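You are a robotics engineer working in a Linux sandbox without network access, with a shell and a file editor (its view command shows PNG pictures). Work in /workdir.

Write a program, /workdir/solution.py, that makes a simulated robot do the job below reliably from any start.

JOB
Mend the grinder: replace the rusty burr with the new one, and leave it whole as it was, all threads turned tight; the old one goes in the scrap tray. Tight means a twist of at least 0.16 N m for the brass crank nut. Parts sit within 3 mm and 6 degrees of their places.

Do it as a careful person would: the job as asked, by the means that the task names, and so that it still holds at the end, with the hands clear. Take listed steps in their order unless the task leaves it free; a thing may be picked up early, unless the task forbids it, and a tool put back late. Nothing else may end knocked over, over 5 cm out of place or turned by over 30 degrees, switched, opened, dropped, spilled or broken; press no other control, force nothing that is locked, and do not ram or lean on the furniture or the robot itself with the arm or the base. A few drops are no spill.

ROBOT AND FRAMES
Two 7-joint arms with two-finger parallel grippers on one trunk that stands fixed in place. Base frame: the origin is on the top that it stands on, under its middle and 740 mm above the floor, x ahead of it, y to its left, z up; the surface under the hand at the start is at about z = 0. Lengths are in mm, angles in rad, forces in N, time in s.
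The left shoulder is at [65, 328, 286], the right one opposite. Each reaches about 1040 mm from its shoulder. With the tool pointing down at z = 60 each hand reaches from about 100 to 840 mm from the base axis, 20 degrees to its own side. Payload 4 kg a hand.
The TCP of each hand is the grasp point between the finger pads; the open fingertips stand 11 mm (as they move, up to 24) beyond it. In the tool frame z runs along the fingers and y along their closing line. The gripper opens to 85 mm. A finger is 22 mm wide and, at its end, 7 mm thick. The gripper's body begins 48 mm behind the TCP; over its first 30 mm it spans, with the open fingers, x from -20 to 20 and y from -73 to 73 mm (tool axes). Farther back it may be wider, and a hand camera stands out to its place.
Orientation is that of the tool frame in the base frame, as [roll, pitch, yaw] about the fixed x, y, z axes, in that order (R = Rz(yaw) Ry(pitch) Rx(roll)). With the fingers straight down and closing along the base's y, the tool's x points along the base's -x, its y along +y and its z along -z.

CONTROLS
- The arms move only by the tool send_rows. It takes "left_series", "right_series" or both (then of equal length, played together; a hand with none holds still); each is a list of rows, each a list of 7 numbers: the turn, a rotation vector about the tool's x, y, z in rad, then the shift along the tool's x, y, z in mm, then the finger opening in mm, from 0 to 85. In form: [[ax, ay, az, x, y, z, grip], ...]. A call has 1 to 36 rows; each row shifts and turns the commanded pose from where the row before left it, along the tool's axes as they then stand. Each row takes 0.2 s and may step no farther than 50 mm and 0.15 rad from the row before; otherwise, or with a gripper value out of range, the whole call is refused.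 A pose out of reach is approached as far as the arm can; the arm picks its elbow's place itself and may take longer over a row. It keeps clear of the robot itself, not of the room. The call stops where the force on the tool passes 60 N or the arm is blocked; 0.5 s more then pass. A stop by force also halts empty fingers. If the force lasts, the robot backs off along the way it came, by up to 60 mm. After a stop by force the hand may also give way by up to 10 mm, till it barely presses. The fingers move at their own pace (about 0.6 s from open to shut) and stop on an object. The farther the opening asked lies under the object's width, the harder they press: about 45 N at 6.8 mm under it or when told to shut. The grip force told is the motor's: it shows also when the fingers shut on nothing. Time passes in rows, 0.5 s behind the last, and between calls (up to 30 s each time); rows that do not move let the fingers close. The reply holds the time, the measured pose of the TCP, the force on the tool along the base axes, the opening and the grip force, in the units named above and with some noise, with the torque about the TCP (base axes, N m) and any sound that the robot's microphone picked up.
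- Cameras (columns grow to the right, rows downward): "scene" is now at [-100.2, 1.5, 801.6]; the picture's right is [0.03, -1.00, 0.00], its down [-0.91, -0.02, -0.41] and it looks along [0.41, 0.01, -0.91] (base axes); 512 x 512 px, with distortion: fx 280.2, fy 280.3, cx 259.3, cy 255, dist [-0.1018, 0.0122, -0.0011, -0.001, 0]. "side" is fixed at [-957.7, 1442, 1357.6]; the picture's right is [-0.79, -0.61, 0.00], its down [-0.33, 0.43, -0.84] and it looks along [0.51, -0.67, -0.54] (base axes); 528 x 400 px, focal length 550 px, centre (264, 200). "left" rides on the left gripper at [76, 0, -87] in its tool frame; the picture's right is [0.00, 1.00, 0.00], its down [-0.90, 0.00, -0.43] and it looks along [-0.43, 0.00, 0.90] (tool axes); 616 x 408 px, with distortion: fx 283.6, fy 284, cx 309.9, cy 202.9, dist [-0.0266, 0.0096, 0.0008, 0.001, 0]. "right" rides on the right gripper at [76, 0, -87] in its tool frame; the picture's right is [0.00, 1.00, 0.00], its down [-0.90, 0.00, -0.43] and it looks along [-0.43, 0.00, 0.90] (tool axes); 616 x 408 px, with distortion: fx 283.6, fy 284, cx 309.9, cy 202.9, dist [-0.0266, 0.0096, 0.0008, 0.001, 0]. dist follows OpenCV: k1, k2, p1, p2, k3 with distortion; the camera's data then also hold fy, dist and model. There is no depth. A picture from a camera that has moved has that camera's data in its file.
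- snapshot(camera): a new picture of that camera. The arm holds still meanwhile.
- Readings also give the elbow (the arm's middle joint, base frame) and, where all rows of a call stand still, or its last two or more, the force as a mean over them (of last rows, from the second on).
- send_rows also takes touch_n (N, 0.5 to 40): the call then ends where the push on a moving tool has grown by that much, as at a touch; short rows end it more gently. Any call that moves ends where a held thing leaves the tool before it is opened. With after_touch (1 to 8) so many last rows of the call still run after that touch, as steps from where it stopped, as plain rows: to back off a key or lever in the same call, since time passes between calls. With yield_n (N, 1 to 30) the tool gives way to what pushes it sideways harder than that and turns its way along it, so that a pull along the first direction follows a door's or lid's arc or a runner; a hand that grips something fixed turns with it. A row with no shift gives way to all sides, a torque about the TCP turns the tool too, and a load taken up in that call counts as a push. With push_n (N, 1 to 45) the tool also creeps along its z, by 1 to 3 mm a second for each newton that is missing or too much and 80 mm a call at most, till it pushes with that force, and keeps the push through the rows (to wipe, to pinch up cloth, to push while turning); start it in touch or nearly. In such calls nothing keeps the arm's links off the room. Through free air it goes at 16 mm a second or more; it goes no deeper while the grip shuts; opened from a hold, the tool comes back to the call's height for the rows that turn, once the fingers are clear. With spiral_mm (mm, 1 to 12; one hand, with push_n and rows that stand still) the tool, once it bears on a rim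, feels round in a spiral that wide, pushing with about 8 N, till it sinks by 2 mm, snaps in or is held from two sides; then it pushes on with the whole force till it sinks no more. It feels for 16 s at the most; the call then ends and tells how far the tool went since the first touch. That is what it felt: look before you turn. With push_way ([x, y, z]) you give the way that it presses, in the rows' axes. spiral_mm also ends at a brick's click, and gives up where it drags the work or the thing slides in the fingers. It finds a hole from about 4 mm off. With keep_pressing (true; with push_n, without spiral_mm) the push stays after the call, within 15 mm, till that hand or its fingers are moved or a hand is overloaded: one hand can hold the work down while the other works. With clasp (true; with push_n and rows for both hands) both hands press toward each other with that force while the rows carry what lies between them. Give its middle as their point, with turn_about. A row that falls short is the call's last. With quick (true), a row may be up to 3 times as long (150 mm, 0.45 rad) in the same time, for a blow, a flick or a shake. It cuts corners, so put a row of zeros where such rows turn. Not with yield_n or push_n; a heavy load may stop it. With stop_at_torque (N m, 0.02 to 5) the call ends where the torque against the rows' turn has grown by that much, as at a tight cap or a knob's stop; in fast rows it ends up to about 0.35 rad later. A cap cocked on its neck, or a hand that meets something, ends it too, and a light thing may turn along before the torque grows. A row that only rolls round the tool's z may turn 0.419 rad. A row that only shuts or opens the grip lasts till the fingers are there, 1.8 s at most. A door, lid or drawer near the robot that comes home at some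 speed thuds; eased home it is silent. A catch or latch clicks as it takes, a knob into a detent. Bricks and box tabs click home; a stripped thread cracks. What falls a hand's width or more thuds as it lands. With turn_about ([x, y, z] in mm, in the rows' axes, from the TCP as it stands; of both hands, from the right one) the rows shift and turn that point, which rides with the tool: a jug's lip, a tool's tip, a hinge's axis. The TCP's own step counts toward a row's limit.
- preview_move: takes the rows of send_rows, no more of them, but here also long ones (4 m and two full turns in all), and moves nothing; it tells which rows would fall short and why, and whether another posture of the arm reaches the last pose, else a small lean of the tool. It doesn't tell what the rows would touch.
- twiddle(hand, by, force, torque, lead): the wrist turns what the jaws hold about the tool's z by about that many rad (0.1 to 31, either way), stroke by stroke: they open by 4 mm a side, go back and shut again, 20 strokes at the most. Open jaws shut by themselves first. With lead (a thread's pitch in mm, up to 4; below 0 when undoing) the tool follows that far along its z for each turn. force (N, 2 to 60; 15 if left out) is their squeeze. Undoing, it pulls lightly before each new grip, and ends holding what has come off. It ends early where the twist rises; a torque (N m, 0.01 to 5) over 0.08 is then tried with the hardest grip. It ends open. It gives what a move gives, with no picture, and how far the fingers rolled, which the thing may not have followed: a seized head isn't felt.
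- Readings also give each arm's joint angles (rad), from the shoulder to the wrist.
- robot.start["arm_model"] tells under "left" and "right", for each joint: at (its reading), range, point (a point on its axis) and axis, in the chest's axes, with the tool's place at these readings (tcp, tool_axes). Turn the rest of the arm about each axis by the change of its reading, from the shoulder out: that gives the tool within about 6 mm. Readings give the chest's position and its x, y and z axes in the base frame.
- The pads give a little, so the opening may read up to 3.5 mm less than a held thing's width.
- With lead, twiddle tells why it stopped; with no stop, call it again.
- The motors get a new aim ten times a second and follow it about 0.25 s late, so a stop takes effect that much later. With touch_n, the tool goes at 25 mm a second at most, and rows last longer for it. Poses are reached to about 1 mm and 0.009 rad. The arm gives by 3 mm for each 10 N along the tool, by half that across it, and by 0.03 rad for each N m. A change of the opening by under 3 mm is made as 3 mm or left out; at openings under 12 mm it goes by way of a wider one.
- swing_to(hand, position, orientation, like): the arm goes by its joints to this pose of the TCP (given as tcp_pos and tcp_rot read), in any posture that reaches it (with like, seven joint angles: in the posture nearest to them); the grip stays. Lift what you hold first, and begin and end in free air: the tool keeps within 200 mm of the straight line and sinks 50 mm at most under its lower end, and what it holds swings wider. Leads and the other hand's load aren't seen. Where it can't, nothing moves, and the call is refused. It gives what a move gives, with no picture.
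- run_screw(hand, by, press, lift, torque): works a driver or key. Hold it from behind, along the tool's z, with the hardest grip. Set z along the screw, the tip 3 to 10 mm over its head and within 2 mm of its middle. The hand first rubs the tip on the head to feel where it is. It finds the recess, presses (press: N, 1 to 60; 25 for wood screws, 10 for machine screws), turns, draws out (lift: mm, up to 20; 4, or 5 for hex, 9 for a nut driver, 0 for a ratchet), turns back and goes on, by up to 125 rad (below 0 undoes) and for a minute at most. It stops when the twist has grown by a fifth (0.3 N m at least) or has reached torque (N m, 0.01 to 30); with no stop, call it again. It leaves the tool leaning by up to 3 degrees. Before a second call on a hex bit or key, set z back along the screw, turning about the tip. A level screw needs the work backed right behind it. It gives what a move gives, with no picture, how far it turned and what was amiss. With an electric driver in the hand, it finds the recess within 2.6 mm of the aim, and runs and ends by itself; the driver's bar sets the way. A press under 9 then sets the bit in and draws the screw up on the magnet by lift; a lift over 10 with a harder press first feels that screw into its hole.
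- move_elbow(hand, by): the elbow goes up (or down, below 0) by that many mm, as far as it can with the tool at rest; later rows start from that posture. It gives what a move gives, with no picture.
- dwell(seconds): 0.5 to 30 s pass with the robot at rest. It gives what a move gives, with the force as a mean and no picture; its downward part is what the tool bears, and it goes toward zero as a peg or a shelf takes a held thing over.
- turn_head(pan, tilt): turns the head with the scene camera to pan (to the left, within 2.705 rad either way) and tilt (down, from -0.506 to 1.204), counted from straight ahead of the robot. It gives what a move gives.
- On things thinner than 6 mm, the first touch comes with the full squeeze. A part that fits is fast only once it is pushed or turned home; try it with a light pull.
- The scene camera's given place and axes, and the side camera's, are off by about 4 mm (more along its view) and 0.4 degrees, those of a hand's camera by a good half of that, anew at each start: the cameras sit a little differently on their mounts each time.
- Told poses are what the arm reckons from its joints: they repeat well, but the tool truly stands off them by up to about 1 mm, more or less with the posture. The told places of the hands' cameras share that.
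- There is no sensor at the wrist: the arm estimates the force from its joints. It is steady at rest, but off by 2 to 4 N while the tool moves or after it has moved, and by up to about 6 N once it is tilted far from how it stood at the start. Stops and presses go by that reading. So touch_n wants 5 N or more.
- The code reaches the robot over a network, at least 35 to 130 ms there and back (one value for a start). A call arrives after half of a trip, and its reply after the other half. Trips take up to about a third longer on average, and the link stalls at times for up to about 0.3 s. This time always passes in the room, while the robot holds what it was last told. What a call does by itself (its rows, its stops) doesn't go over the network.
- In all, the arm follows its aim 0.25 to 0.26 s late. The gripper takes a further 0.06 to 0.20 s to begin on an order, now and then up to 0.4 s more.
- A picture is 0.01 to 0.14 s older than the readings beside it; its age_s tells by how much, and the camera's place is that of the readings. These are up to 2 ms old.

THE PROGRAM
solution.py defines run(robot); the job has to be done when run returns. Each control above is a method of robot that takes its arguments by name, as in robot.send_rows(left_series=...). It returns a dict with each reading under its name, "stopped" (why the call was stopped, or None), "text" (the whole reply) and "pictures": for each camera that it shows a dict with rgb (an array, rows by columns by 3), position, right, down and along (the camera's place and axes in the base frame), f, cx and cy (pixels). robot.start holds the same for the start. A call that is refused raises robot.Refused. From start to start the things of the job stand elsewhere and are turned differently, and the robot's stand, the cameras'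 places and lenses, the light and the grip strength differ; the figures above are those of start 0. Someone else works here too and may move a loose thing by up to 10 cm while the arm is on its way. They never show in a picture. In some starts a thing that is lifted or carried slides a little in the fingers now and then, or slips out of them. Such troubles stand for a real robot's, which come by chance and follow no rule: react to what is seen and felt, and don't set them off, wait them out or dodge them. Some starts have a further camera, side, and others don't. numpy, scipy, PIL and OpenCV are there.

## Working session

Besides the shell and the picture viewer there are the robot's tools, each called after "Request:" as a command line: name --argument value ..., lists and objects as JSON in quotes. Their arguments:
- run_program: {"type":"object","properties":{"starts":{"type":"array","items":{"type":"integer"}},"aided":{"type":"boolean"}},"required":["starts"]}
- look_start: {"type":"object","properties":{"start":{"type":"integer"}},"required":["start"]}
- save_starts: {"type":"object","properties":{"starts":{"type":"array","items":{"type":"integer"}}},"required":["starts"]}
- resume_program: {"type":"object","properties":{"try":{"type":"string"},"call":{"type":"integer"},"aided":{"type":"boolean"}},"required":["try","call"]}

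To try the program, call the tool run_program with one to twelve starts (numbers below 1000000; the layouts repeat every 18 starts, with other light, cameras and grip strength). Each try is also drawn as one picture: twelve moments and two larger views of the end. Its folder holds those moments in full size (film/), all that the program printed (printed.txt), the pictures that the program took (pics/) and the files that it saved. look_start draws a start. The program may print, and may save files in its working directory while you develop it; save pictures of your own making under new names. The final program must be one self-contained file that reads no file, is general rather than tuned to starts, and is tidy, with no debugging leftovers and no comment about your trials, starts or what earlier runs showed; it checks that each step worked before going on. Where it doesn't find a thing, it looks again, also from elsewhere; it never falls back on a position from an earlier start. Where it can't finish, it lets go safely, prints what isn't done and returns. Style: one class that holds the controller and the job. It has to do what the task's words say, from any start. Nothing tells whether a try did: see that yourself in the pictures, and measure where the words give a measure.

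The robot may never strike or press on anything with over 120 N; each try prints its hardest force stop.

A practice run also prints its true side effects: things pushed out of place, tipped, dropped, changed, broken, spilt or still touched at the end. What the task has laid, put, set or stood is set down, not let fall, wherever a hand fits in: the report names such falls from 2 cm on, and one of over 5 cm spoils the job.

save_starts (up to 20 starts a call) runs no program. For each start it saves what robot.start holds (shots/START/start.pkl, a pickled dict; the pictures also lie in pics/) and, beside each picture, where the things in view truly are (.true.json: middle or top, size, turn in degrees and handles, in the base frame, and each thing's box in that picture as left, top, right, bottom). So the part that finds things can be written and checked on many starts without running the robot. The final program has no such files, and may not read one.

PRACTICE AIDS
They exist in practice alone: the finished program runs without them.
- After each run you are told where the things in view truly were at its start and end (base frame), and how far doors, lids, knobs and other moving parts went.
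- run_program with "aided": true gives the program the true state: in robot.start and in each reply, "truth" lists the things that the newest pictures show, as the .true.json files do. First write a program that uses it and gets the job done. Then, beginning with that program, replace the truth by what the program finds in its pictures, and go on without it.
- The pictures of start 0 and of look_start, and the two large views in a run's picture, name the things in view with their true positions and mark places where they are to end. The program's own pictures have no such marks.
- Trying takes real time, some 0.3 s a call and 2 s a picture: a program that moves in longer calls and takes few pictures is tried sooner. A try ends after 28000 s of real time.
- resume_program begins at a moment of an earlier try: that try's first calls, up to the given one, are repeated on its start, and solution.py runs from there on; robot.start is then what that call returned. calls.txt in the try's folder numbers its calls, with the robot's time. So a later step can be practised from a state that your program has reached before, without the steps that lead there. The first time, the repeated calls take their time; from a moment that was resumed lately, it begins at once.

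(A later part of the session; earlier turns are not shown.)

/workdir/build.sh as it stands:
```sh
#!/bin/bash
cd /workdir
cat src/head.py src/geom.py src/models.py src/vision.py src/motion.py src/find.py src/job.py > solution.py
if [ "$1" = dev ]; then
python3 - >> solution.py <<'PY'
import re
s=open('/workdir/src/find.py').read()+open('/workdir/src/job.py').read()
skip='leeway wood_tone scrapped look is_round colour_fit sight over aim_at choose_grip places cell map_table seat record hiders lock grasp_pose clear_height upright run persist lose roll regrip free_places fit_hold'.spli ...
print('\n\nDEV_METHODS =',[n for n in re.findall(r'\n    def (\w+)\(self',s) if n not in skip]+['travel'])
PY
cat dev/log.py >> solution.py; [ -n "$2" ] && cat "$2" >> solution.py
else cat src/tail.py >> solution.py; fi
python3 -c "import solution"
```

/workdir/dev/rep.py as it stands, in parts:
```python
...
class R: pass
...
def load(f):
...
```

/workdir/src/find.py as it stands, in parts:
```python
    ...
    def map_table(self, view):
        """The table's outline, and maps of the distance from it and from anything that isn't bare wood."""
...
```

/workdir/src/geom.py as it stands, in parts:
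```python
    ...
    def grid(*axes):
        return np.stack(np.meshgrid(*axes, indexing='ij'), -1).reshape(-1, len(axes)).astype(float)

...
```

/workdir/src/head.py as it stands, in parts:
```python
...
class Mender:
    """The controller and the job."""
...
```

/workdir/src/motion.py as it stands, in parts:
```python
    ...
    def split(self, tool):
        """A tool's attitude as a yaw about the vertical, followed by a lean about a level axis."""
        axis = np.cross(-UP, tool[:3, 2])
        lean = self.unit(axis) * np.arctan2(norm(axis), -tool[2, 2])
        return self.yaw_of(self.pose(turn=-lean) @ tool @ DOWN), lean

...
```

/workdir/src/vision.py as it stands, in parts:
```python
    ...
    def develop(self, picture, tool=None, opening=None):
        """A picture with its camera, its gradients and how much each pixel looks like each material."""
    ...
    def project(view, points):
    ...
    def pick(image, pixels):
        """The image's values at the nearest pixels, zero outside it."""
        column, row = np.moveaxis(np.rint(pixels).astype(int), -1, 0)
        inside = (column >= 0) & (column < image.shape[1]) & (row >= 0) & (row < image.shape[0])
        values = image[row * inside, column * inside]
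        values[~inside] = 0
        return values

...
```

View /workdir/runs/049_start93/film.png

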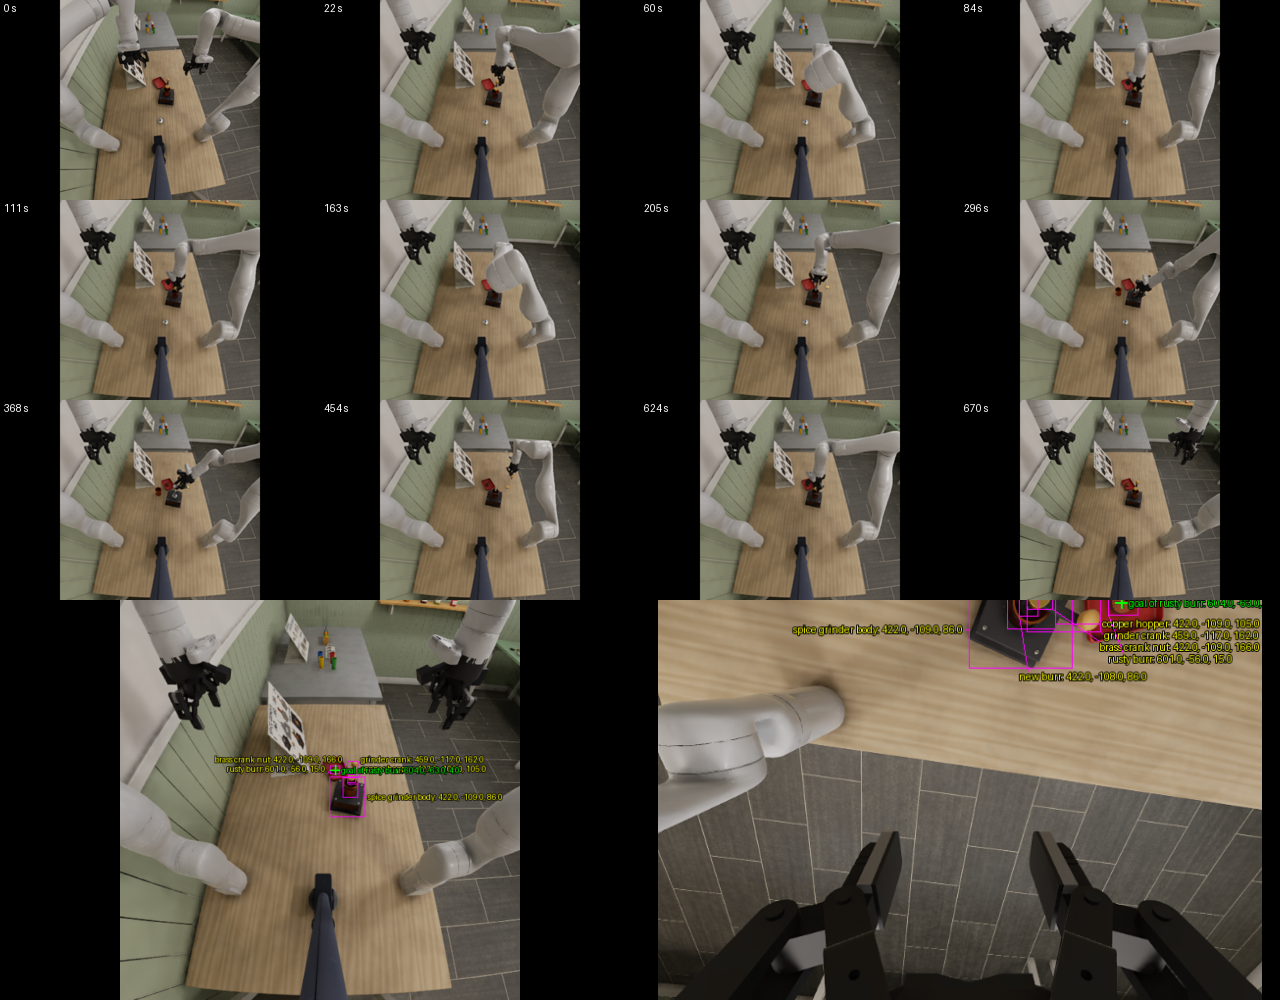

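```bash
cd /workdir
./build.sh && tail -n 50 solution.py && grep -n -E "truth|open\(|pickle|start[0-9]|debug|TODO" solution.py; md5sum solution.py; wc -l solution.py
```

```text
                break
        if np.abs(self.reading('joint angles')[[0, 2]]).max() > 2.3:
            self.move([self.raised(self.aim, 400 - self.aim[2, 3])])
            self.rest(self.hand)
        if self.fallen and not self.held:
            self.jaws(85)
            self.seek(self.fallen)

    def persist(self, action, *arguments):
        for attempt in range(10):
            try:
                if attempt:
                    self.recover()
                return action(*arguments)
            except self.Setback as setback:
                trouble = str(setback)
                print(f'Setback: {trouble}.')
                self.awkward.append(self.goal)
        raise self.Failed(trouble)

    def withdraw(self):
        """Set down what is still held, and take the hand out of the way."""
        self.fallen = None
        self.recover()
        if self.held:
            self.put_aside()
        self.travel(self.chain(self.hand, self.REST)[1])

    def run(self):
        steps = [('finding the grinder', self.calibrate)]
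        steps += [(f'taking off the {name}', self.remove, name) for name in ('nut', 'crank', 'hopper')]
        steps += [('scrapping the old burr', self.scrap)]
        steps += [(f'fitting the {name}', self.install, name) for name in ('new burr', 'hopper', 'crank', 'nut')]
        try:
            self.prepare()
            while steps:
                self.persist(*steps[0][1:])
                steps.pop(0)
            print('The grinder is mended.')
        except (self.Failed, self.robot.Refused) as failure:
            print(f'Stopped: {failure}. Not done: {", ".join(step[0] for step in steps)}.')
        try:
            if self.hand:
                self.persist(self.withdraw)
        except (self.Failed, self.robot.Refused) as failure:
            print(f'The hand stays where it is: {failure}.')


def run(robot):
    Mender(robot).run()
b6e778f4eeb93667d237da66c5005f66  solution.py
1448 solution.py
```

Request:
run_program --starts '[96,97,98,99,100,101,102,103,104,105,106,107]'

```text
start 96: the program ran to its end; ended at 231 s after 196 calls; force stops 0; side effects: none; picture: runs/050_start96/film.png
truly, at the start (base frame, mm): spice grinder body middle [389.0, -122.0, 86.0], turned -11.0 degrees; new burr middle [231.0, 6.0, 11.0], turned -150.0 degrees; copper hopper middle [389.0, -122.0, 105.0], turned -11.0 degrees; grinder crank middle [426.0, -130.0, 162.0], turned -11.0 degrees; brass crank nut middle [389.0, -122.0, 166.0], turned -11.0 degrees; rusty burr middle [389.0, -122.0, 86.0], turned -11.0 degrees; scrap tray top [638.0, -75.0, 4.0], turned 31.0 degrees; spice grinder leaflet middle [611.0, 148.0, 133.0], turned -1.0 degrees; scrap tray middle [638.0, -75.0, 11.0], turned 31.0 degrees
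truly, at the end (base frame, mm): spice grinder body middle [389.0, -122.0, 86.0], turned -11.0 degrees; new burr middle [231.0, 6.0, 11.0], turned -150.0 degrees; copper hopper middle [389.0, -122.0, 105.0], turned -11.0 degrees; grinder crank middle [426.0, -130.0, 162.0], turned -11.0 degrees; brass crank nut middle [389.0, -122.0, 166.0], turned -11.0 degrees; rusty burr middle [389.0, -122.0, 86.0], turned -11.0 degrees; scrap tray top [638.0, -75.0, 4.0], turned 31.0 degrees
Setback: the crank is not to be seen on the grinder.
Setback: the crank is not to be seen on the grinder.
Setback: the crank is not to be seen on the grinder.
Setback: the crank is not to be seen on the grinder.
Setback: the crank is not to be seen on the grinder.
Setback: the crank is not to be seen on the grinder.
Setback: the crank is not to be seen on the grinder.
Setback: the crank is not to be seen on the grinder.
Setback: the crank is not to be seen on the grinder.
Setback: the crank is not to be seen on the grinder.
Stopped: the crank is not to be seen on the grinder. Not done: finding the grinder, taking off the nut, taking off the crank, taking off the hopper, scrapping the old burr, fitting the new burr, fitting the hopper, fitting the crank, fitting the nut.

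start 97: the program ran to its end; ended at 670 s after 400 calls; force stops 0; side effects: none; picture: runs/050_start97/film.png
truly, at the start (base frame, mm): spice grinder body middle [449.0, -68.0, 86.0], turned 1.0 degrees; new burr middle [608.0, 46.0, 11.0], turned 41.0 degrees; copper hopper middle [449.0, -68.0, 105.0], turned 1.0 degrees; grinder crank middle [487.0, -67.0, 162.0], turned 1.0 degrees; brass crank nut middle [449.0, -68.0, 166.0], turned 1.0 degrees; rusty burr middle [449.0, -68.0, 86.0], turned 1.0 degrees; scrap tray top [677.0, -192.0, 4.0], turned 39.0 degrees
truly, at the end (base frame, mm): spice grinder body middle [449.0, -68.0, 86.0], turned 1.0 degrees; new burr middle [449.0, -68.0, 86.0], turned 21.0 degrees; copper hopper middle [448.0, -68.0, 105.0], turned 1.0 degrees; grinder crank middle [487.0, -67.0, 162.0], turned 1.0 degrees; brass crank nut middle [449.0, -68.0, 166.0], turned 74.0 degrees; rusty burr middle [681.0, -195.0, 15.0], turned -31.0 degrees; scrap tray top [677.0, -192.0, 4.0], turned 39.0 degrees
The grinder is mended.

start 98: the program ran to its end; ended at 636 s after 388 calls; force stops 0; side effects: none; picture: runs/050_start98/film.png
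truly, at the start (base frame, mm): spice grinder body middle [375.0, -170.0, 86.0], turned -13.0 degrees; new burr middle [493.0, -26.0, 11.0], turned 106.0 degrees; copper hopper middle [375.0, -170.0, 105.0], turned -13.0 degrees; grinder crank middle [413.0, -178.0, 162.0], turned -13.0 degrees; brass crank nut middle [375.0, -170.0, 166.0], turned -13.0 degrees; rusty burr middle [375.0, -170.0, 86.0], turned -13.0 degrees; scrap tray top [659.0, -65.0, 4.0], turned -35.0 degrees; spice grinder leaflet middle [672.0, 153.0, 133.0], turned -7.0 degrees
truly, at the end (base frame, mm): spice grinder body middle [375.0, -170.0, 86.0], turned -13.0 degrees; new burr middle [375.0, -170.0, 86.0], turned 101.0 degrees; copper hopper middle [375.0, -170.0, 105.0], turned -15.0 degrees; grinder crank middle [412.0, -178.0, 162.0], turned -13.0 degrees; brass crank nut middle [375.0, -170.0, 166.0], turned 75.0 degrees; rusty burr middle [662.0, -59.0, 15.0], turned 85.0 degrees; scrap tray top [659.0, -65.0, 4.0], turned -35.0 degrees
The grinder is mended.

start 99: the program ran to its end; ended at 636 s after 384 calls; force stops 0; side effects: none; picture: runs/050_start99/film.png
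truly, at the start (base frame, mm): spice grinder body middle [581.0, -185.0, 86.0], turned 45.0 degrees; new burr middle [406.0, 41.0, 11.0], turned 175.0 degrees; copper hopper middle [581.0, -185.0, 105.0], turned 45.0 degrees; grinder crank middle [607.0, -158.0, 162.0], turned 45.0 degrees; brass crank nut middle [581.0, -185.0, 166.0], turned 45.0 degrees; rusty burr middle [581.0, -185.0, 86.0], turned 45.0 degrees; scrap tray top [729.0, 1.0, 4.0], turned 4.0 degrees; scrap tray middle [729.0, 1.0, 11.0], turned 4.0 degrees
truly, at the end (base frame, mm): spice grinder body middle [580.0, -185.0, 86.0], turned 45.0 degrees; new burr middle [581.0, -186.0, 86.0], turned 172.0 degrees; copper hopper middle [581.0, -186.0, 105.0], turned 45.0 degrees; grinder crank middle [608.0, -159.0, 162.0], turned 44.0 degrees; brass crank nut middle [580.0, -185.0, 166.0], turned 125.0 degrees; rusty burr middle [728.0, 8.0, 15.0], turned 165.0 degrees; scrap tray top [729.0, 1.0, 4.0], turned 4.0 degrees
The grinder is mended.

start 100: the program ran to its end; ended at 671 s after 417 calls; force stops 0; side effects: none; picture: runs/050_start100/film.png
truly, at the start (base frame, mm): spice grinder body middle [694.0, -185.0, 86.0], turned -12.0 degrees; new burr middle [532.0, -42.0, 11.0], turned -3.0 degrees; copper hopper middle [694.0, -185.0, 105.0], turned -12.0 degrees; grinder crank middle [731.0, -193.0, 162.0], turned -12.0 degrees; brass crank nut middle [694.0, -185.0, 166.0], turned -12.0 degrees; scrap tray top [915.0, -80.0, 4.0], turned -22.0 degrees
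truly, at the end (base frame, mm): spice grinder body middle [694.0, -185.0, 86.0], turned -12.0 degrees; new burr middle [693.0, -185.0, 86.0], turned 117.0 degrees; copper hopper middle [694.0, -185.0, 105.0], turned -1.0 degrees; grinder crank middle [731.0, -193.0, 162.0], turned -12.0 degrees; brass crank nut middle [694.0, -185.0, 166.0], turned 160.0 degrees; rusty burr middle [919.0, -75.0, 15.0], turned -46.0 degrees; scrap tray top [915.0, -80.0, 4.0], turned -22.0 degrees
Setback: the old burr has slipped out of the fingers.
The grinder is mended.

start 101: the program ran to its end; ended at 670 s after 418 calls; force stops 0; side effects: none; picture: runs/050_start101/film.png
truly, at the start (base frame, mm): spice grinder body middle [482.0, -149.0, 86.0], turned -41.0 degrees; new burr middle [432.0, -1.0, 11.0], turned 177.0 degrees; copper hopper middle [482.0, -149.0, 105.0], turned -41.0 degrees; grinder crank middle [511.0, -174.0, 162.0], turned -41.0 degrees; brass crank nut middle [482.0, -149.0, 166.0], turned -41.0 degrees; rusty burr middle [482.0, -149.0, 86.0], turned -41.0 degrees; scrap tray top [703.0, -23.0, 4.0], turned 34.0 degrees; spice grinder leaflet middle [638.0, 204.0, 133.0], turned 9.0 degrees
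truly, at the end (base frame, mm): spice grinder body middle [482.0, -149.0, 86.0], turned -41.0 degrees; new burr middle [481.0, -149.0, 86.0], turned -163.0 degrees; copper hopper middle [482.0, -150.0, 105.0], turned -41.0 degrees; grinder crank middle [510.0, -175.0, 162.0], turned -42.0 degrees; brass crank nut middle [482.0, -149.0, 166.0], turned 35.0 degrees; rusty burr middle [708.0, -24.0, 15.0], turned -52.0 degrees; scrap tray top [703.0, -23.0, 4.0], turned 34.0 degrees
The grinder is mended.

start 102: the program ran to its end; ended at 931 s after 555 calls; force stops 0; side effects: none; picture: runs/050_start102/film.png
truly, at the start (base frame, mm): spice grinder body middle [562.0, -33.0, 86.0], turned 58.0 degrees; new burr middle [413.0, 86.0, 11.0], turned 80.0 degrees; copper hopper middle [562.0, -33.0, 105.0], turned 58.0 degrees; grinder crank middle [582.0, 0.0, 162.0], turned 58.0 degrees; brass crank nut middle [562.0, -33.0, 166.0], turned 58.0 degrees; rusty burr middle [562.0, -33.0, 86.0], turned 58.0 degrees; scrap tray top [803.0, -92.0, 4.0], turned 35.0 degrees
truly, at the end (base frame, mm): spice grinder body middle [562.0, -32.0, 86.0], turned 58.0 degrees; new burr middle [562.0, -33.0, 86.0], turned -176.0 degrees; copper hopper middle [562.0, -32.0, 105.0], turned 137.0 degrees; grinder crank middle [582.0, 0.0, 162.0], turned 57.0 degrees; brass crank nut middle [562.0, -32.0, 166.0], turned 179.0 degrees; rusty burr middle [807.0, -92.0, 15.0], turned -52.0 degrees; scrap tray top [803.0, -92.0, 4.0], turned 35.0 degrees
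Setback: the nut has slipped out of the fingers.
Setback: the hopper has slipped out of the fingers.
Setback: the arm finds no way to its aim.
Setback: the hopper has slipped out of the fingers.
The grinder is mended.

start 103: the program ran to its end; ended at 655 s after 384 calls; force stops 0; side effects: none; picture: runs/050_start103/film.png
truly, at the start (base frame, mm): spice grinder body middle [591.0, -2.0, 86.0], turned -37.0 degrees; new burr middle [366.0, -81.0, 11.0], turned 32.0 degrees; copper hopper middle [591.0, -2.0, 105.0], turned -37.0 degrees; grinder crank middle [621.0, -25.0, 162.0], turned -37.0 degrees; brass crank nut middle [591.0, -2.0, 166.0], turned -37.0 degrees; scrap tray top [802.0, -142.0, 4.0], turned 94.0 degrees
truly, at the end (base frame, mm): spice grinder body middle [591.0, -2.0, 86.0], turned -37.0 degrees; new burr middle [591.0, -2.0, 86.0], turned -19.0 degrees; copper hopper middle [591.0, -3.0, 105.0], turned -38.0 degrees; grinder crank middle [622.0, -25.0, 162.0], turned -37.0 degrees; brass crank nut middle [591.0, -2.0, 166.0], turned 47.0 degrees; rusty burr middle [806.0, -136.0, 15.0], turned -67.0 degrees; scrap tray top [802.0, -142.0, 4.0], turned 94.0 degrees
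The grinder is mended.

start 104: the program ran to its end; ended at 659 s after 392 calls; force stops 0; side effects: none; picture: runs/050_start104/film.png
truly, at the start (base frame, mm): spice grinder body middle [245.0, 66.0, 86.0], turned -65.0 degrees; new burr middle [162.0, 206.0, 11.0], turned 8.0 degrees; copper hopper middle [245.0, 66.0, 105.0], turned -65.0 degrees; grinder crank middle [261.0, 31.0, 162.0], turned -65.0 degrees; brass crank nut middle [245.0, 66.0, 166.0], turned -65.0 degrees; rusty burr middle [245.0, 66.0, 86.0], turned -65.0 degrees; scrap tray top [313.0, -183.0, 4.0], turned -93.0 degrees; spice grinder leaflet middle [565.0, -216.0, 133.0], turned -89.0 degrees; scrap tray middle [313.0, -183.0, 11.0], turned -93.0 degrees
truly, at the end (base frame, mm): spice grinder body middle [244.0, 64.0, 86.0], turned -67.0 degrees; new burr middle [243.0, 64.0, 86.0], turned 45.0 degrees; copper hopper middle [244.0, 63.0, 105.0], turned -67.0 degrees; grinder crank middle [259.0, 29.0, 162.0], turned -67.0 degrees; brass crank nut middle [244.0, 64.0, 166.0], turned 11.0 degrees; rusty burr middle [317.0, -183.0, 15.0], turned 65.0 degrees; scrap tray top [313.0, -183.0, 4.0], turned -93.0 degrees
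Setback: the crank does not sit in the fingers as it should.
The grinder is mended.

start 105: the program ran to its end; ended at 353 s after 219 calls; force stops 0; side effects: sm hopper on the floor; picture: runs/050_start105/film.png
truly, at the start (base frame, mm): spice grinder body middle [617.0, 143.0, 86.0], turned 172.0 degrees; new burr middle [730.0, -99.0, 11.0], turned -74.0 degrees; copper hopper middle [617.0, 143.0, 105.0], turned 172.0 degrees; grinder crank middle [579.0, 148.0, 162.0], turned 172.0 degrees; brass crank nut middle [617.0, 143.0, 166.0], turned 172.0 degrees; scrap tray top [433.0, 102.0, 4.0], turned 145.0 degrees; spice grinder leaflet middle [428.0, -198.0, 133.0], turned -163.0 degrees; scrap tray middle [433.0, 102.0, 11.0], turned 145.0 degrees
truly, at the end (base frame, mm): spice grinder body middle [617.0, 143.0, 86.0], turned 172.0 degrees; new burr middle [730.0, -99.0, 11.0], turned -74.0 degrees; copper hopper middle [672.0, 1647.0, -711.0], turned -179.0 degrees; grinder crank middle [510.0, 406.0, 20.0], turned -170.0 degrees; brass crank nut middle [632.0, 313.0, 8.0], turned -75.0 degrees; rusty burr middle [617.0, 143.0, 86.0], turned 172.0 degrees; scrap tray top [433.0, 102.0, 4.0], turned 145.0 degrees; spice grinder leaflet middle [428.0, -198.0, 133.0], turned -163.0 degrees
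Stopped: the hopper is nowhere to be seen. Not done: taking off the hopper, scrapping the old burr, fitting the new burr, fitting the hopper, fitting the crank, fitting the nut.

start 106: the program ran to its end; ended at 699 s after 427 calls; force stops 0; side effects: none; picture: runs/050_start106/film.png
truly, at the start (base frame, mm): spice grinder body middle [460.0, -60.0, 86.0], turned 33.0 degrees; new burr middle [277.0, -129.0, 11.0], turned -171.0 degrees; copper hopper middle [460.0, -60.0, 105.0], turned 33.0 degrees; grinder crank middle [492.0, -40.0, 162.0], turned 33.0 degrees; brass crank nut middle [460.0, -60.0, 166.0], turned 33.0 degrees; rusty burr middle [460.0, -60.0, 86.0], turned 33.0 degrees; scrap tray top [808.0, -179.0, 4.0], turned 3.0 degrees; spice grinder leaflet middle [792.0, 156.0, 133.0], turned -6.0 degrees
truly, at the end (base frame, mm): spice grinder body middle [460.0, -60.0, 86.0], turned 33.0 degrees; new burr middle [461.0, -60.0, 86.0], turned 2.0 degrees; copper hopper middle [461.0, -60.0, 105.0], turned 33.0 degrees; grinder crank middle [492.0, -40.0, 162.0], turned 33.0 degrees; brass crank nut middle [460.0, -60.0, 166.0], turned 55.0 degrees; rusty burr middle [810.0, -172.0, 15.0], turned 122.0 degrees; scrap tray top [808.0, -179.0, 4.0], turned 3.0 degrees
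Setback: the new burr is not on the shaft.
The grinder is mended.

start 107: the program ran to its end; ended at 733 s after 439 calls; force stops 0; side effects: none; picture: runs/050_start107/film.png
truly, at the start (base frame, mm): spice grinder body middle [544.0, -137.0, 86.0], turned 56.0 degrees; new burr middle [395.0, 109.0, 11.0], turned -134.0 degrees; copper hopper middle [544.0, -137.0, 105.0], turned 56.0 degrees; grinder crank middle [565.0, -105.0, 162.0], turned 56.0 degrees; brass crank nut middle [544.0, -137.0, 166.0], turned 56.0 degrees; scrap tray top [757.0, 5.0, 4.0], turned -30.0 degrees
truly, at the end (base frame, mm): spice grinder body middle [544.0, -137.0, 86.0], turned 56.0 degrees; new burr middle [544.0, -137.0, 86.0], turned -44.0 degrees; copper hopper middle [544.0, -137.0, 105.0], turned -5.0 degrees; grinder crank middle [565.0, -105.0, 162.0], turned 56.0 degrees; brass crank nut middle [544.0, -137.0, 166.0], turned 164.0 degrees; rusty burr middle [759.0, 12.0, 15.0], turned 56.0 degrees; scrap tray top [757.0, 5.0, 4.0], turned -30.0 degrees
Setback: the hopper has slipped out of the fingers.
Setback: the crank has slipped out of the fingers.
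The grinder is mended.
```

```bash
cd /workdir && cp solution.py dev/final_v1.py && ls runs/050_start96 runs/050_start96/pics | head -30; ls runs/050_start105/pics | tr '\n' ' '; cat dev/rep.py
```

```text
runs/050_start96:
calls.txt
film
film.png
pics
printed.txt
solution.py

runs/050_start96/pics:
000_left.json
000_left.png
000_right.json
000_right.png
000_scene.json
000_scene.png
000_side.json
000_side.png
005_scene.json
005_scene.png
008_right.json
008_right.png
012_right.json
012_right.png
017_right.json
017_right.png
021_right.json
021_right.png
024_right.json
024_right.png
031_right.json
000_left.json 000_left.png 000_right.json 000_right.png 000_scene.json 000_scene.png 000_side.json 000_side.png 005_scene.json 005_scene.png 007_scene.json 007_scene.png 009_scene.json 009_scene.png 013_left.json 013_left.png 016_left.json 016_left.png 021_left.json 021_left.png 025_left.json 025_left.png 028_left.json 028_left.png 034_left.json 034_left.png 126_left.json 126_left.png 135_left.json 135_left.png 141_left.json 141_left.png 154_left.json 154_left.png 164_left.json 164_left.png 169_left.json 169_left.png 179_left.json 179_left.png 188_left.json 188_left.png 191_left.json 191_left.png 195_scene.json 195_scene.png 198_left.json 198_left.png 201_left.json 201_left.png 204_left.json 204_left.png 207_left.json 207_left.png 211_left.json 211_left.png 214_left.json 214_left.png 217_left.json 217_left.png 220_left.json 220_left.png 223_left.json 223_left.png 226_left.json 226_left.png 230_left.json 230_left.png 233_left.json 233_left.png 236_left.json 236_left.png 239_left.json 239_left.png 242_left.json 242_left.png 246_left.json 246_left.png 249_left.json 249_left.png import sys, pickle, glob; sys.path.insert(0, '/workdir')
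import numpy as np, cv2
src = ''.join(open(f'/workdir/src/{n}.py').read() for n in ('head', 'geom', 'models', 'vision', 'motion', 'find', 'job'))
exec(src)
np.set_printoptions(precision=1, suppress=True, linewidth=200)
NAMES = {'body': 'spice grinder body', 'tray': 'scrap tray', 'new burr': 'new burr', 'leaflet': 'spice grinder leaflet', 'nut': 'brass crank nut', 'crank': 'grinder crank', 'hopper': 'copper hopper', 'old burr': 'rusty burr'}
MID = {'body': (0, 0, 86), 'tray': (0, 0, 11), 'new burr': (0, 0, 11), 'old burr': (0, 0, 11), 'leaflet': (0, 0, 133), 'nut': (0, 0, 7.5), 'crank': (36, 0, 20), 'hopper': (0, 0, 33)}
class R: pass
_starts = {}
def state(f): return pickle.load(open(f, 'rb'))[1]
def load(f):
    p, st = pickle.load(open(f, 'rb')); p['rgb'] = cv2.imdecode(p['rgb'], 1)
    lay = int(f.split('start')[1].split('/')[0]) % 18
    if lay not in _starts: _starts[lay] = pickle.load(open(f'/workdir/shots/{lay}/start.pkl', 'rb'))
    r = R(); r.start = _starts[lay]; m = Mender(r)
    for k, v in st.items():
        if k not in ('tool', 'width'): setattr(m, k, v)
    for k, v in st.get('variants', {}).items(): m.shapes[k] = m.lies[k][v]
    if isinstance(m.fitted, list): m.fitted = {n: np.linalg.inv(m.at['body']) @ m.at[n] if n in m.at else m.pose(m.SEAT[n] * UP) for n in m.fitted}
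    if isinstance(m.fallen, set): m.fallen = next(iter(m.fallen), None)
    hand = p['rgb'].shape[1] != 512
    v = m.develop(p, st['tool'], st['width']) if hand else m.develop(p); v.rgb = p['rgb']; m.aim = st['tool']
    return m, v
def off(m, n, pose=None):
    t = m.truth.get(NAMES[n]); pose = m.at[n] if pose is None else pose
    return m.apply(pose @ m.shapes[n].lie, MID[n]) - t['centre'] if t else np.full(3, np.nan)
def tilt(T): return np.degrees(np.arccos(min(T[2, 2], 1)))
def draw(m, v, items, centre=None, size=120, s=3, gam=0.7):
    im = ((v.rgb[:, :, ::-1] / 255.) ** gam * 255).astype(np.uint8); im = cv2.resize(im, None, fx=s, fy=s, interpolation=cv2.INTER_CUBIC)
    for n, T in items:
        P, N = m.outline(v, n, T, v.clear)
        for q in m.project(v, m.apply(T, P)): cv2.circle(im, tuple(np.rint((q + .5) * s - .5).astype(int)), 1, (0, 255, 0), -1)
    if centre is not None:
        c = m.project(v, np.array(centre, float)); im = cv2.getRectSubPix(im, (size * s, size * s), tuple((c * s).tolist()))
    return im[::-1, ::-1].copy()
def sheet(ims, cols, f='/tmp/m1.png'):
    ims = list(ims)
    while len(ims) % cols: ims.append(ims[0] * 0)
    cv2.imwrite(f, np.vstack([np.hstack(ims[i:i + cols]) for i in range(0, len(ims), cols)]))
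def files(pat): return sorted(glob.glob(f'/workdir/runs/{pat}/v_*.pkl'))
def var(m, n): return [x is m.shapes[n] for x in m.lies[n]].index(True)
```

View /workdir/runs/050_start105/film.png

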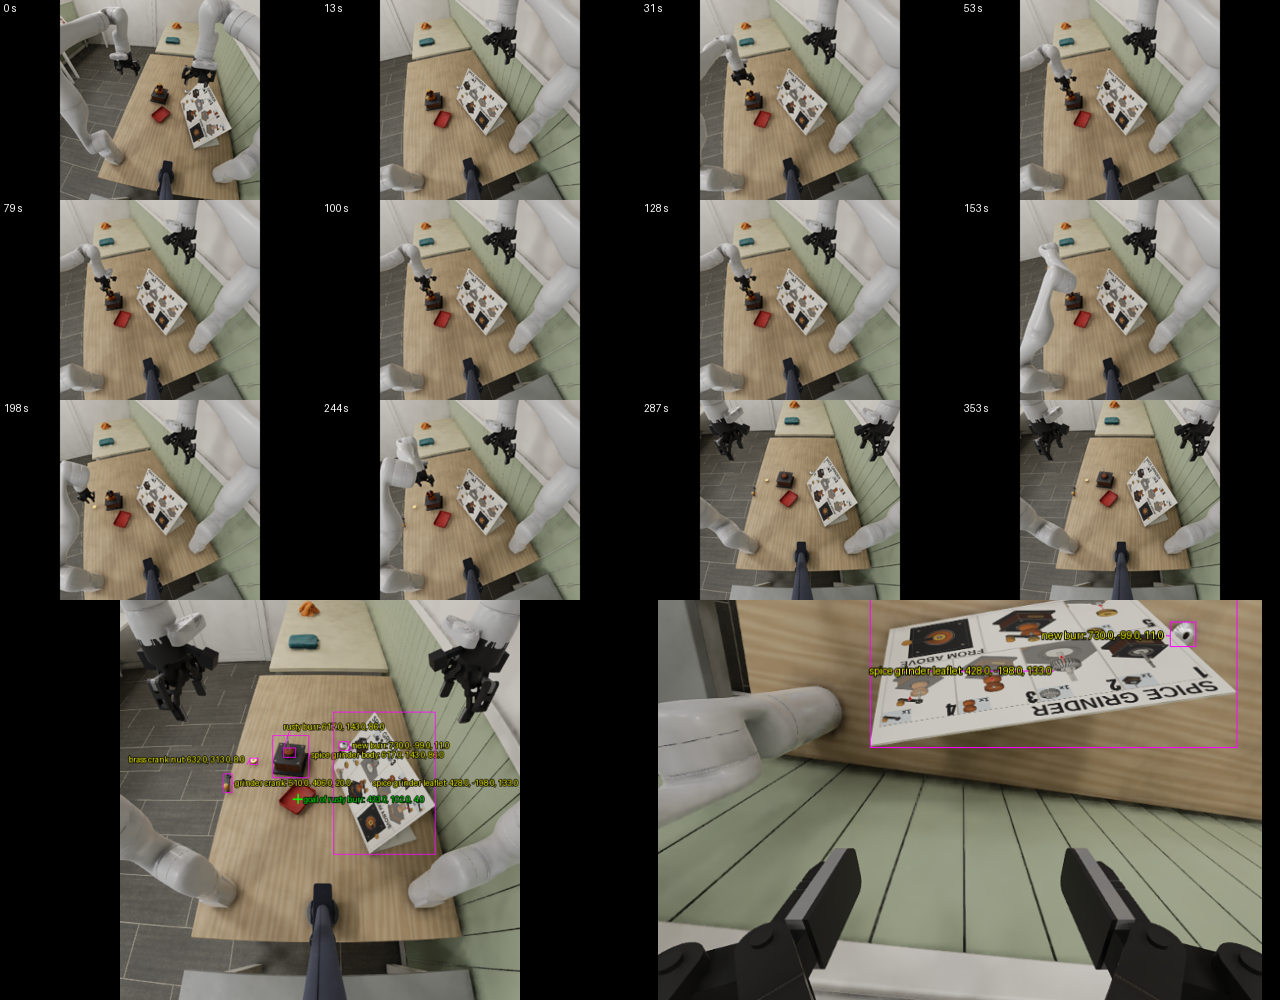

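```bash
cd /workdir && cat > dev/pic.py <<'E'
import sys, json, pickle; sys.path.insert(0,'/workdir/dev')
from rep import *
from PIL import Image
def pic(folder, name):
    p = json.load(open(f'/workdir/runs/{folder}/pics/{name}.json')); p['rgb'] = np.array(Image.open(f'/workdir/runs/{folder}/pics/{name}.png').convert('RGB'))
    for k in ('position','right','down','along'): p[k] = np.array(p[k], float)
    return p
def fresh(folder):
    r = R(); r.start = pickle.load(open('/workdir/shots/%d/start.pkl' % (int(folder.split('start')[1]) % 18), 'rb')); return Mender(r)
E
cat runs/050_start105/pics/005_scene.json; echo; cat runs/050_start105/pics/188_left.json; echo
cat > /tmp/a.py <<'E'
import sys; sys.path.insert(0,'/workdir/dev')
from pic import *
f='050_start105'
m=fresh(f); p=pic(f,'005_scene'); v=m.develop(p); m.map_table(v)
print(m.table[:,0].tolist(), m.wood*100)
im=p['rgb'][:,:,::-1].copy()
w=cv2.cvtColor((v.maps['wood']*255).astype(np.uint8),cv2.COLOR_GRAY2BGR)
T=m.table[:,0]; P=np.vstack([np.linspace(T[i],T[(i+1)%len(T)],20) for i in range(len(T))]); P=np.c_[P,np.zeros(len(P))]
for q in m.project(v,P):
    for x in (im,w): cv2.circle(x,tuple(np.rint(q).astype(int)),1,(0,0,255),-1)
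a=np.hstack([im,w])
b=np.hstack([cv2.resize(pic(f,n)['rgb'][::-1,::-1,::-1],(512,339)) for n in ('179_left','188_left')])
cv2.imwrite('/tmp/m1.png',np.vstack([a,b]))
E
python3 /tmp/a.py
```

```text
{"position": [-89.7, 0.2, 811.6], "right": [0.002, -1.0, 0.0], "down": [-0.8411, -0.0017, -0.5408], "along": [0.5408, 0.0011, -0.8411], "f": 303.7, "cx": 259.3, "cy": 255.0, "fy": 303.7, "dist": [-0.1018, 0.0122, -0.0011, -0.001, 0], "model": "radial", "age_s": 0.034}
{"position": [748.7, 448.1, 225.2], "right": [0.1724, -0.985, 0.0015], "down": [-0.889, -0.155, 0.431], "along": [-0.4243, -0.0756, -0.9024], "f": 283.6, "cx": 309.9, "cy": 202.9, "fy": 284.0, "dist": [-0.0266, 0.0096, 0.0008, 0.001, 0], "model": "radial", "age_s": 0.021}
[[1390.0, 780.0], [1320.0, 880.0], [1030.0, 890.0], [420.0, 890.0], [40.0, 710.0], [0.0, 690.0], [0.0, 350.0], [20.0, 310.0], [30.0, 300.0], [210.0, 220.0], [1370.0, -240.0], [1390.0, -240.0]] [477.8   4.9 -13.7]
```

View /tmp/m1.png

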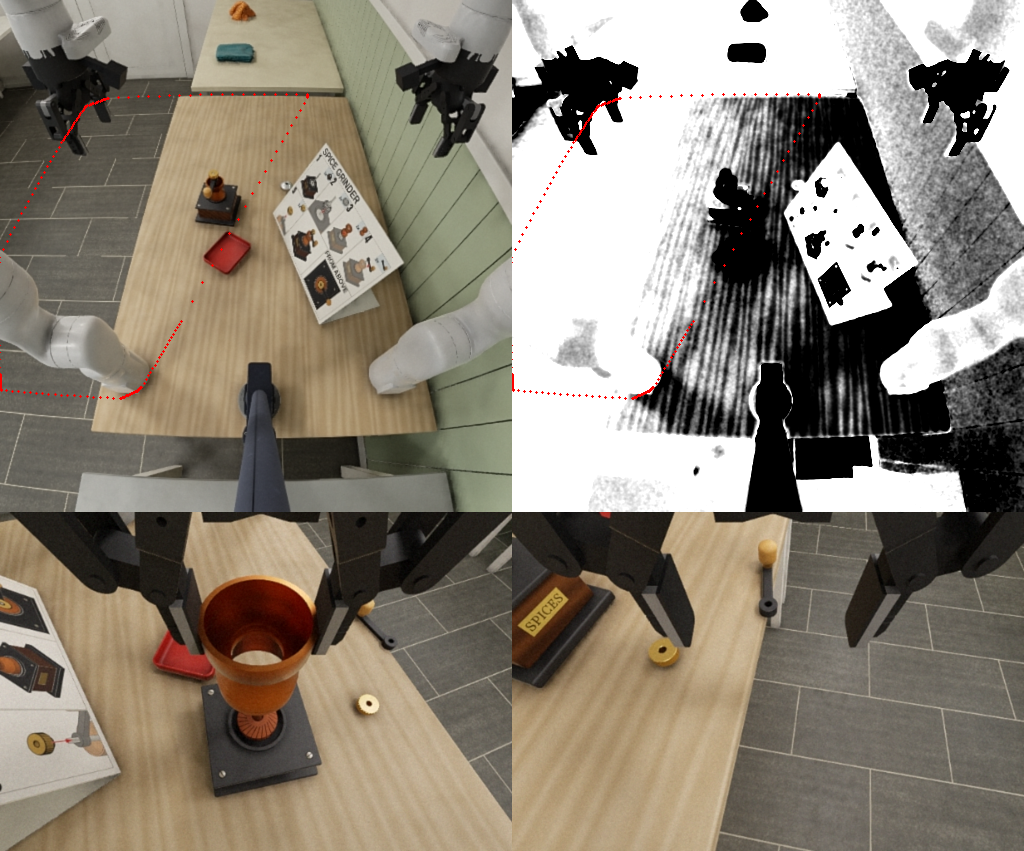

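```bash
cd /workdir && cat > /tmp/a.py <<'E'
import sys; sys.path.insert(0,'/workdir/dev')
from pic import *
import os
np.set_printoptions(precision=2)
seen={}
for d in sorted(glob.glob('/workdir/runs/*/pics/005_scene.png')):
    f=d.split('/')[3]; seen[int(f.split('start')[1])]=f
print(len(seen))
for s,f in sorted(seen.items(), key=lambda x:(x[0]%18,x[0])):
    m=fresh(f); p=pic(f,'005_scene'); v=m.develop(p); m.map_table(v)
    level=np.log(cv2.GaussianBlur(p['rgb'].astype(np.float32),(0,0),0.8)+8); tone=np.dstack([level[...,1],level[...,0]-level[...,1],level[...,2]-level[...,1]])
    px=m.project(v,m.grid(np.arange(150,650,10),np.arange(-250,250,10),[0]))
    med=np.median(m.pick(tone,px),0)
    T=m.table[:,0]
    print(s%18,s,'med',med,'drift',m.wood-med,'area %.2f'%(cv2.contourArea(m.table)/1e6),T.min(0),T.max(0))
E
python3 /tmp/a.py
```

```text
96
0 0 med [ 4.66  0.18 -0.4 ] drift [ 0.07 -0.01  0.  ] area 1.00 [   0. -630.] [790. 840.]
0 18 med [ 4.68  0.13 -0.25] drift [ 0.09 -0.    0.  ] area 0.96 [   0. -620.] [770. 820.]
0 36 med [ 4.81  0.18 -0.3 ] drift [ 0.08 -0.01  0.  ] area 1.00 [   0. -630.] [790. 830.]
0 54 med [ 4.71  0.2  -0.32] drift [ 0.08 -0.01  0.  ] area 1.01 [   0. -630.] [790. 850.]
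0 72 med [ 4.63  0.18 -0.3 ] drift [ 0.08 -0.01 -0.  ] area 0.99 [   0. -630.] [790. 820.]
0 90 med [ 4.72  0.22 -0.32] drift [ 0.07 -0.01  0.  ] area 0.99 [   0. -640.] [790. 820.]
1 1 med [ 4.6   0.14 -0.26] drift [ 0.02 -0.    0.  ] area 0.97 [   0. -410.] [1280.  430.]
1 19 med [ 4.84  0.18 -0.32] drift [ 0.04 -0.    0.  ] area 0.96 [   0. -410.] [1270.  430.]
1 55 med [ 4.8   0.14 -0.27] drift [ 0.02 -0.    0.  ] area 0.96 [   0. -400.] [1280.  430.]
1 73 med [ 4.81  0.12 -0.27] drift [ 0.03 -0.    0.  ] area 0.97 [   0. -420.] [1280.  430.]
1 91 med [ 4.96  0.11 -0.25] drift [ 0.02 -0.    0.  ] area 0.99 [   0. -410.] [1280.  430.]
2 2 med [ 4.78  0.19 -0.29] drift [ 0.01 -0.    0.  ] area 1.09 [   0. -410.] [1390.  450.]
2 20 med [ 4.81  0.14 -0.28] drift [ 0.04 -0.01  0.02] area 1.10 [   0. -420.] [1390.  440.]
2 38 med [ 4.8   0.15 -0.28] drift [ 0.03 -0.    0.01] area 1.08 [   0. -410.] [1390.  430.]
2 56 med [ 4.89  0.15 -0.25] drift [ 0.01 -0.    0.  ] area 1.09 [   0. -410.] [1390.  440.]
2 74 med [ 4.73  0.12 -0.26] drift [ 0.01 -0.    0.  ] area 1.08 [   0. -410.] [1390.  430.]
2 92 med [ 4.83  0.22 -0.29] drift [ 0.02 -0.    0.  ] area 1.07 [   0. -410.] [1380.  440.]
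3 3 med [ 4.82  0.16 -0.22] drift [ 0.03 -0.   -0.  ] area 0.91 [   0. -410.] [1180.  430.]
3 21 med [ 4.7   0.16 -0.25] drift [ 0.06 -0.    0.  ] area 0.91 [   0. -420.] [1190.  430.]
3 39 med [ 4.75  0.17 -0.24] drift [ 0.01 -0.    0.  ] area 0.95 [   0. -420.] [1200.  430.]
3 57 med [ 4.86  0.13 -0.21] drift [ 0.03 -0.   -0.  ] area 0.95 [   0. -430.] [1200.  440.]
3 75 med [ 4.83  0.19 -0.34] drift [ 0.03 -0.    0.  ] area 0.93 [   0. -420.] [1200.  440.]
3 93 med [ 4.8   0.14 -0.26] drift [ 0.04 -0.    0.  ] area 0.92 [   0. -420.] [1190.  430.]
4 4 med [ 4.8   0.15 -0.3 ] drift [ 0.01 -0.   -0.  ] area 1.02 [   0. -420.] [1290.  430.]
4 22 med [ 4.66  0.22 -0.35] drift [ 0.03 -0.    0.  ] area 1.01 [   0. -420.] [1300.  440.]
4 58 med [ 4.96  0.16 -0.26] drift [ 0.03  0.   -0.  ] area 1.02 [   0. -420.] [1280.  440.]
4 76 med [ 4.97  0.16 -0.27] drift [ 0.02  0.   -0.  ] area 0.98 [   0. -400.] [1280.  430.]
4 94 med [ 4.77  0.15 -0.28] drift [ 0.01 -0.    0.  ] area 1.01 [   0. -410.] [1290.  440.]
5 5 med [ 4.73  0.19 -0.34] drift [ 0. -0.  0.] area 1.09 [   0. -420.] [1340.  430.]
5 23 med [ 4.85  0.2  -0.33] drift [ 0.01 -0.    0.01] area 1.10 [   0. -410.] [1350.  440.]
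5 59 med [ 4.73  0.16 -0.28] drift [ 0.01 -0.    0.  ] area 1.12 [   0. -430.] [1360.  430.]
5 77 med [ 4.75  0.2  -0.32] drift [ 0.01 -0.    0.  ] area 1.11 [   0. -430.] [1360.  420.]
5 95 med [ 4.9   0.17 -0.27] drift [ 0. -0.  0.] area 1.11 [   0. -400.] [1350.  440.]
6 6 med [ 4.84  0.17 -0.35] drift [ 0.06 -0.   -0.01] area 0.91 [   0. -410.] [1200.  440.]
6 24 med [ 4.69  0.2  -0.31] drift [ 0.07 -0.   -0.01] area 0.90 [   0. -430.] [1180.  430.]
6 42 med [ 4.79  0.21 -0.34] drift [ 0.06 -0.   -0.01] area 0.91 [   0. -430.] [1200.  420.]
6 78 med [ 4.68  0.19 -0.27] drift [ 0.05 -0.   -0.01] area 0.88 [   0. -410.] [1180.  430.]
6 96 med [ 4.76  0.14 -0.25] drift [ 0.07 -0.   -0.01] area 0.91 [   0. -420.] [1200.  430.]
7 7 med [ 4.85  0.16 -0.29] drift [ 0.02 -0.    0.  ] area 1.03 [   0. -400.] [1350.  440.]
7 25 med [ 4.95  0.17 -0.26] drift [ 0.02 -0.    0.  ] area 1.01 [   0. -420.] [1330.  430.]
7 61 med [ 4.84  0.18 -0.33] drift [ 0.04 -0.01  0.02] area 1.06 [   0. -440.] [1350.  440.]
7 79 med [ 4.84  0.07 -0.2 ] drift [ 0.03 -0.    0.01] area 1.03 [   0. -430.] [1330.  430.]
7 97 med [ 4.78  0.2  -0.31] drift [ 0.02 -0.    0.01] area 1.03 [   0. -410.] [1350.  450.]
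8 8 med [ 4.88  0.18 -0.31] drift [ 0.03 -0.    0.  ] area 0.90 [   0. -430.] [1190.  420.]
8 26 med [ 4.64  0.19 -0.31] drift [ 0.03 -0.   -0.  ] area 0.89 [   0. -410.] [1200.  440.]
8 44 med [ 4.73  0.17 -0.27] drift [ 0.01 -0.   -0.  ] area 0.90 [   0. -410.] [1190.  430.]
8 62 med [ 4.86  0.14 -0.25] drift [ 0.01 -0.   -0.  ] area 0.92 [   0. -410.] [1210.  440.]
8 80 med [ 4.89  0.18 -0.26] drift [ 0.04 -0.   -0.  ] area 1.01 [   0. -420.] [1200.  430.]
8 98 med [ 4.73  0.19 -0.33] drift [ 0.03 -0.   -0.  ] area 0.89 [   0. -410.] [1200.  440.]
9 9 med [ 4.82  0.15 -0.26] drift [ 0. -0.  0.] area 1.01 [   0. -400.] [1320.  430.]
9 27 med [ 4.82  0.11 -0.23] drift [ 0.01 -0.    0.  ] area 1.07 [   0. -420.] [1350.  440.]
9 45 med [ 4.8   0.22 -0.36] drift [ 0.02 -0.    0.  ] area 1.06 [   0. -410.] [1350.  440.]
9 81 med [ 4.93  0.15 -0.28] drift [ 0.05 -0.02  0.03] area 1.10 [   0. -470.] [1320.  440.]
9 99 med [ 4.98  0.16 -0.24] drift [ 0.01 -0.    0.01] area 1.07 [   0. -420.] [1350.  430.]
10 10 med [ 4.86  0.17 -0.32] drift [-0.01 -0.    0.  ] area 1.16 [   0. -410.] [1390.  440.]
10 28 med [ 4.83  0.16 -0.26] drift [-0.01 -0.    0.  ] area 1.02 [   0. -410.] [1370.  430.]
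10 46 med [ 4.89  0.15 -0.34] drift [ 0.02 -0.01  0.02] area 1.07 [   0. -450.] [1390.  430.]
10 82 med [ 4.78  0.21 -0.31] drift [ 0.   -0.    0.01] area 1.05 [   0. -420.] [1390.  430.]
10 100 med [ 4.93  0.18 -0.3 ] drift [-0.01 -0.    0.01] area 1.15 [   0. -410.] [1390.  430.]
11 11 med [ 4.86  0.16 -0.24] drift [ 0.   -0.   -0.01] area 0.95 [   0. -410.] [1200.  440.]
11 29 med [ 4.84  0.18 -0.29] drift [ 0.02 -0.   -0.  ] area 0.94 [   0. -420.] [1190.  430.]
11 47 med [ 4.69  0.14 -0.2 ] drift [ 0.02 -0.   -0.  ] area 0.96 [   0. -420.] [1200.  430.]
11 83 med [ 4.69  0.18 -0.26] drift [ 0.04 -0.   -0.  ] area 0.94 [   0. -410.] [1180.  430.]
11 101 med [ 4.9   0.16 -0.26] drift [ 0.03  0.   -0.  ] area 0.96 [   0. -420.] [1190.  430.]
12 12 med [ 4.97  0.07 -0.21] drift [ 0.05 -0.02  0.03] area 1.43 [   0. -790.] [1390.  430.]
12 30 med [ 4.87  0.17 -0.26] drift [ 0.02 -0.    0.01] area 1.10 [   0. -420.] [1360.  440.]
12 66 med [ 4.74  0.1  -0.24] drift [ 0.02 -0.    0.  ] area 1.03 [   0. -400.] [1320.  440.]
12 84 med [ 4.81  0.12 -0.26] drift [ 0.03 -0.    0.01] area 1.07 [   0. -420.] [1330.  450.]
12 102 med [ 4.94  0.16 -0.24] drift [ 0.1  -0.03  0.03] area 1.18 [   0. -460.] [1390.  440.]
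13 13 med [ 4.7   0.21 -0.29] drift [ 0.03 -0.    0.01] area 1.09 [   0. -420.] [1390.  440.]
13 31 med [ 4.77  0.19 -0.3 ] drift [ 0.02 -0.    0.01] area 1.09 [   0. -430.] [1390.  440.]
13 67 med [ 4.95  0.16 -0.26] drift [ 0.06 -0.01  0.02] area 1.11 [   0. -450.] [1390.  440.]
13 85 med [ 4.8   0.14 -0.25] drift [ 0.01 -0.    0.  ] area 1.09 [   0. -430.] [1390.  430.]
13 103 med [ 4.94  0.19 -0.3 ] drift [ 0.03 -0.01  0.01] area 1.11 [   0. -440.] [1390.  440.]
14 14 med [ 4.68  0.17 -0.25] drift [ 0.12 -0.01  0.01] area 0.93 [   0. -670.] [740. 780.]
14 32 med [ 4.79  0.16 -0.29] drift [ 0.12 -0.01  0.01] area 0.93 [   0. -690.] [730. 780.]
14 50 med [ 4.52  0.29 -0.32] drift [ 0.14 -0.01  0.01] area 0.95 [   0. -680.] [750. 790.]
14 68 med [ 4.74  0.22 -0.33] drift [ 0.14 -0.01  0.01] area 0.92 [   0. -680.] [730. 770.]
14 86 med [ 4.42  0.21 -0.29] drift [ 0.14 -0.01  0.01] area 0.94 [   0. -680.] [740. 780.]
14 104 med [ 4.65  0.14 -0.24] drift [ 0.12 -0.01  0.01] area 1.01 [   0. -670.] [740. 770.]
15 15 med [ 4.95  0.15 -0.25] drift [ 0.08 -0.02  0.01] area 1.46 [   0. -430.] [1390.  820.]
15 33 med [ 4.68  0.18 -0.31] drift [ 0.04 -0.   -0.01] area 1.14 [   0. -440.] [1390.  420.]
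15 51 med [ 4.77  0.19 -0.31] drift [ 0.04 -0.   -0.01] area 1.14 [   0. -450.] [1390.  410.]
15 69 med [ 4.79  0.19 -0.26] drift [ 0.04 -0.   -0.01] area 1.13 [   0. -440.] [1380.  400.]
15 87 med [ 4.99  0.17 -0.28] drift [ 0.04 -0.01 -0.01] area 1.15 [   0. -430.] [1390.  430.]
15 105 med [ 4.99  0.13 -0.24] drift [-0.21 -0.09  0.1 ] area 1.15 [   0. -240.] [1390.  890.]
16 16 med [ 4.69  0.21 -0.36] drift [ 0.02 -0.    0.  ] area 0.98 [   0. -410.] [1310.  430.]
16 34 med [ 4.78  0.16 -0.29] drift [ 0.02 -0.   -0.  ] area 0.96 [   0. -410.] [1280.  440.]
16 52 med [ 4.68  0.23 -0.33] drift [ 0.03 -0.    0.  ] area 0.97 [   0. -420.] [1300.  430.]
16 88 med [ 4.71  0.22 -0.35] drift [ 0. -0. -0.] area 0.98 [   0. -420.] [1300.  440.]
16 106 med [ 4.8   0.17 -0.27] drift [ 0.01  0.   -0.01] area 1.07 [   0. -400.] [1290.  450.]
17 17 med [ 4.85  0.18 -0.28] drift [ 0.03 -0.    0.  ] area 1.07 [   0. -420.] [1300.  440.]
17 35 med [ 4.77  0.18 -0.33] drift [ 0.01 -0.    0.  ] area 1.11 [   0. -420.] [1320.  440.]
17 53 med [ 4.79  0.15 -0.28] drift [ 0.05 -0.   -0.  ] area 1.04 [   0. -420.] [1280.  430.]
17 89 med [ 4.94  0.16 -0.26] drift [ 0.01 -0.   -0.  ] area 1.06 [   0. -420.] [1280.  440.]
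17 107 med [ 4.78  0.22 -0.33] drift [ 0.03 -0.    0.  ] area 1.03 [   0. -410.] [1270.  430.]
```

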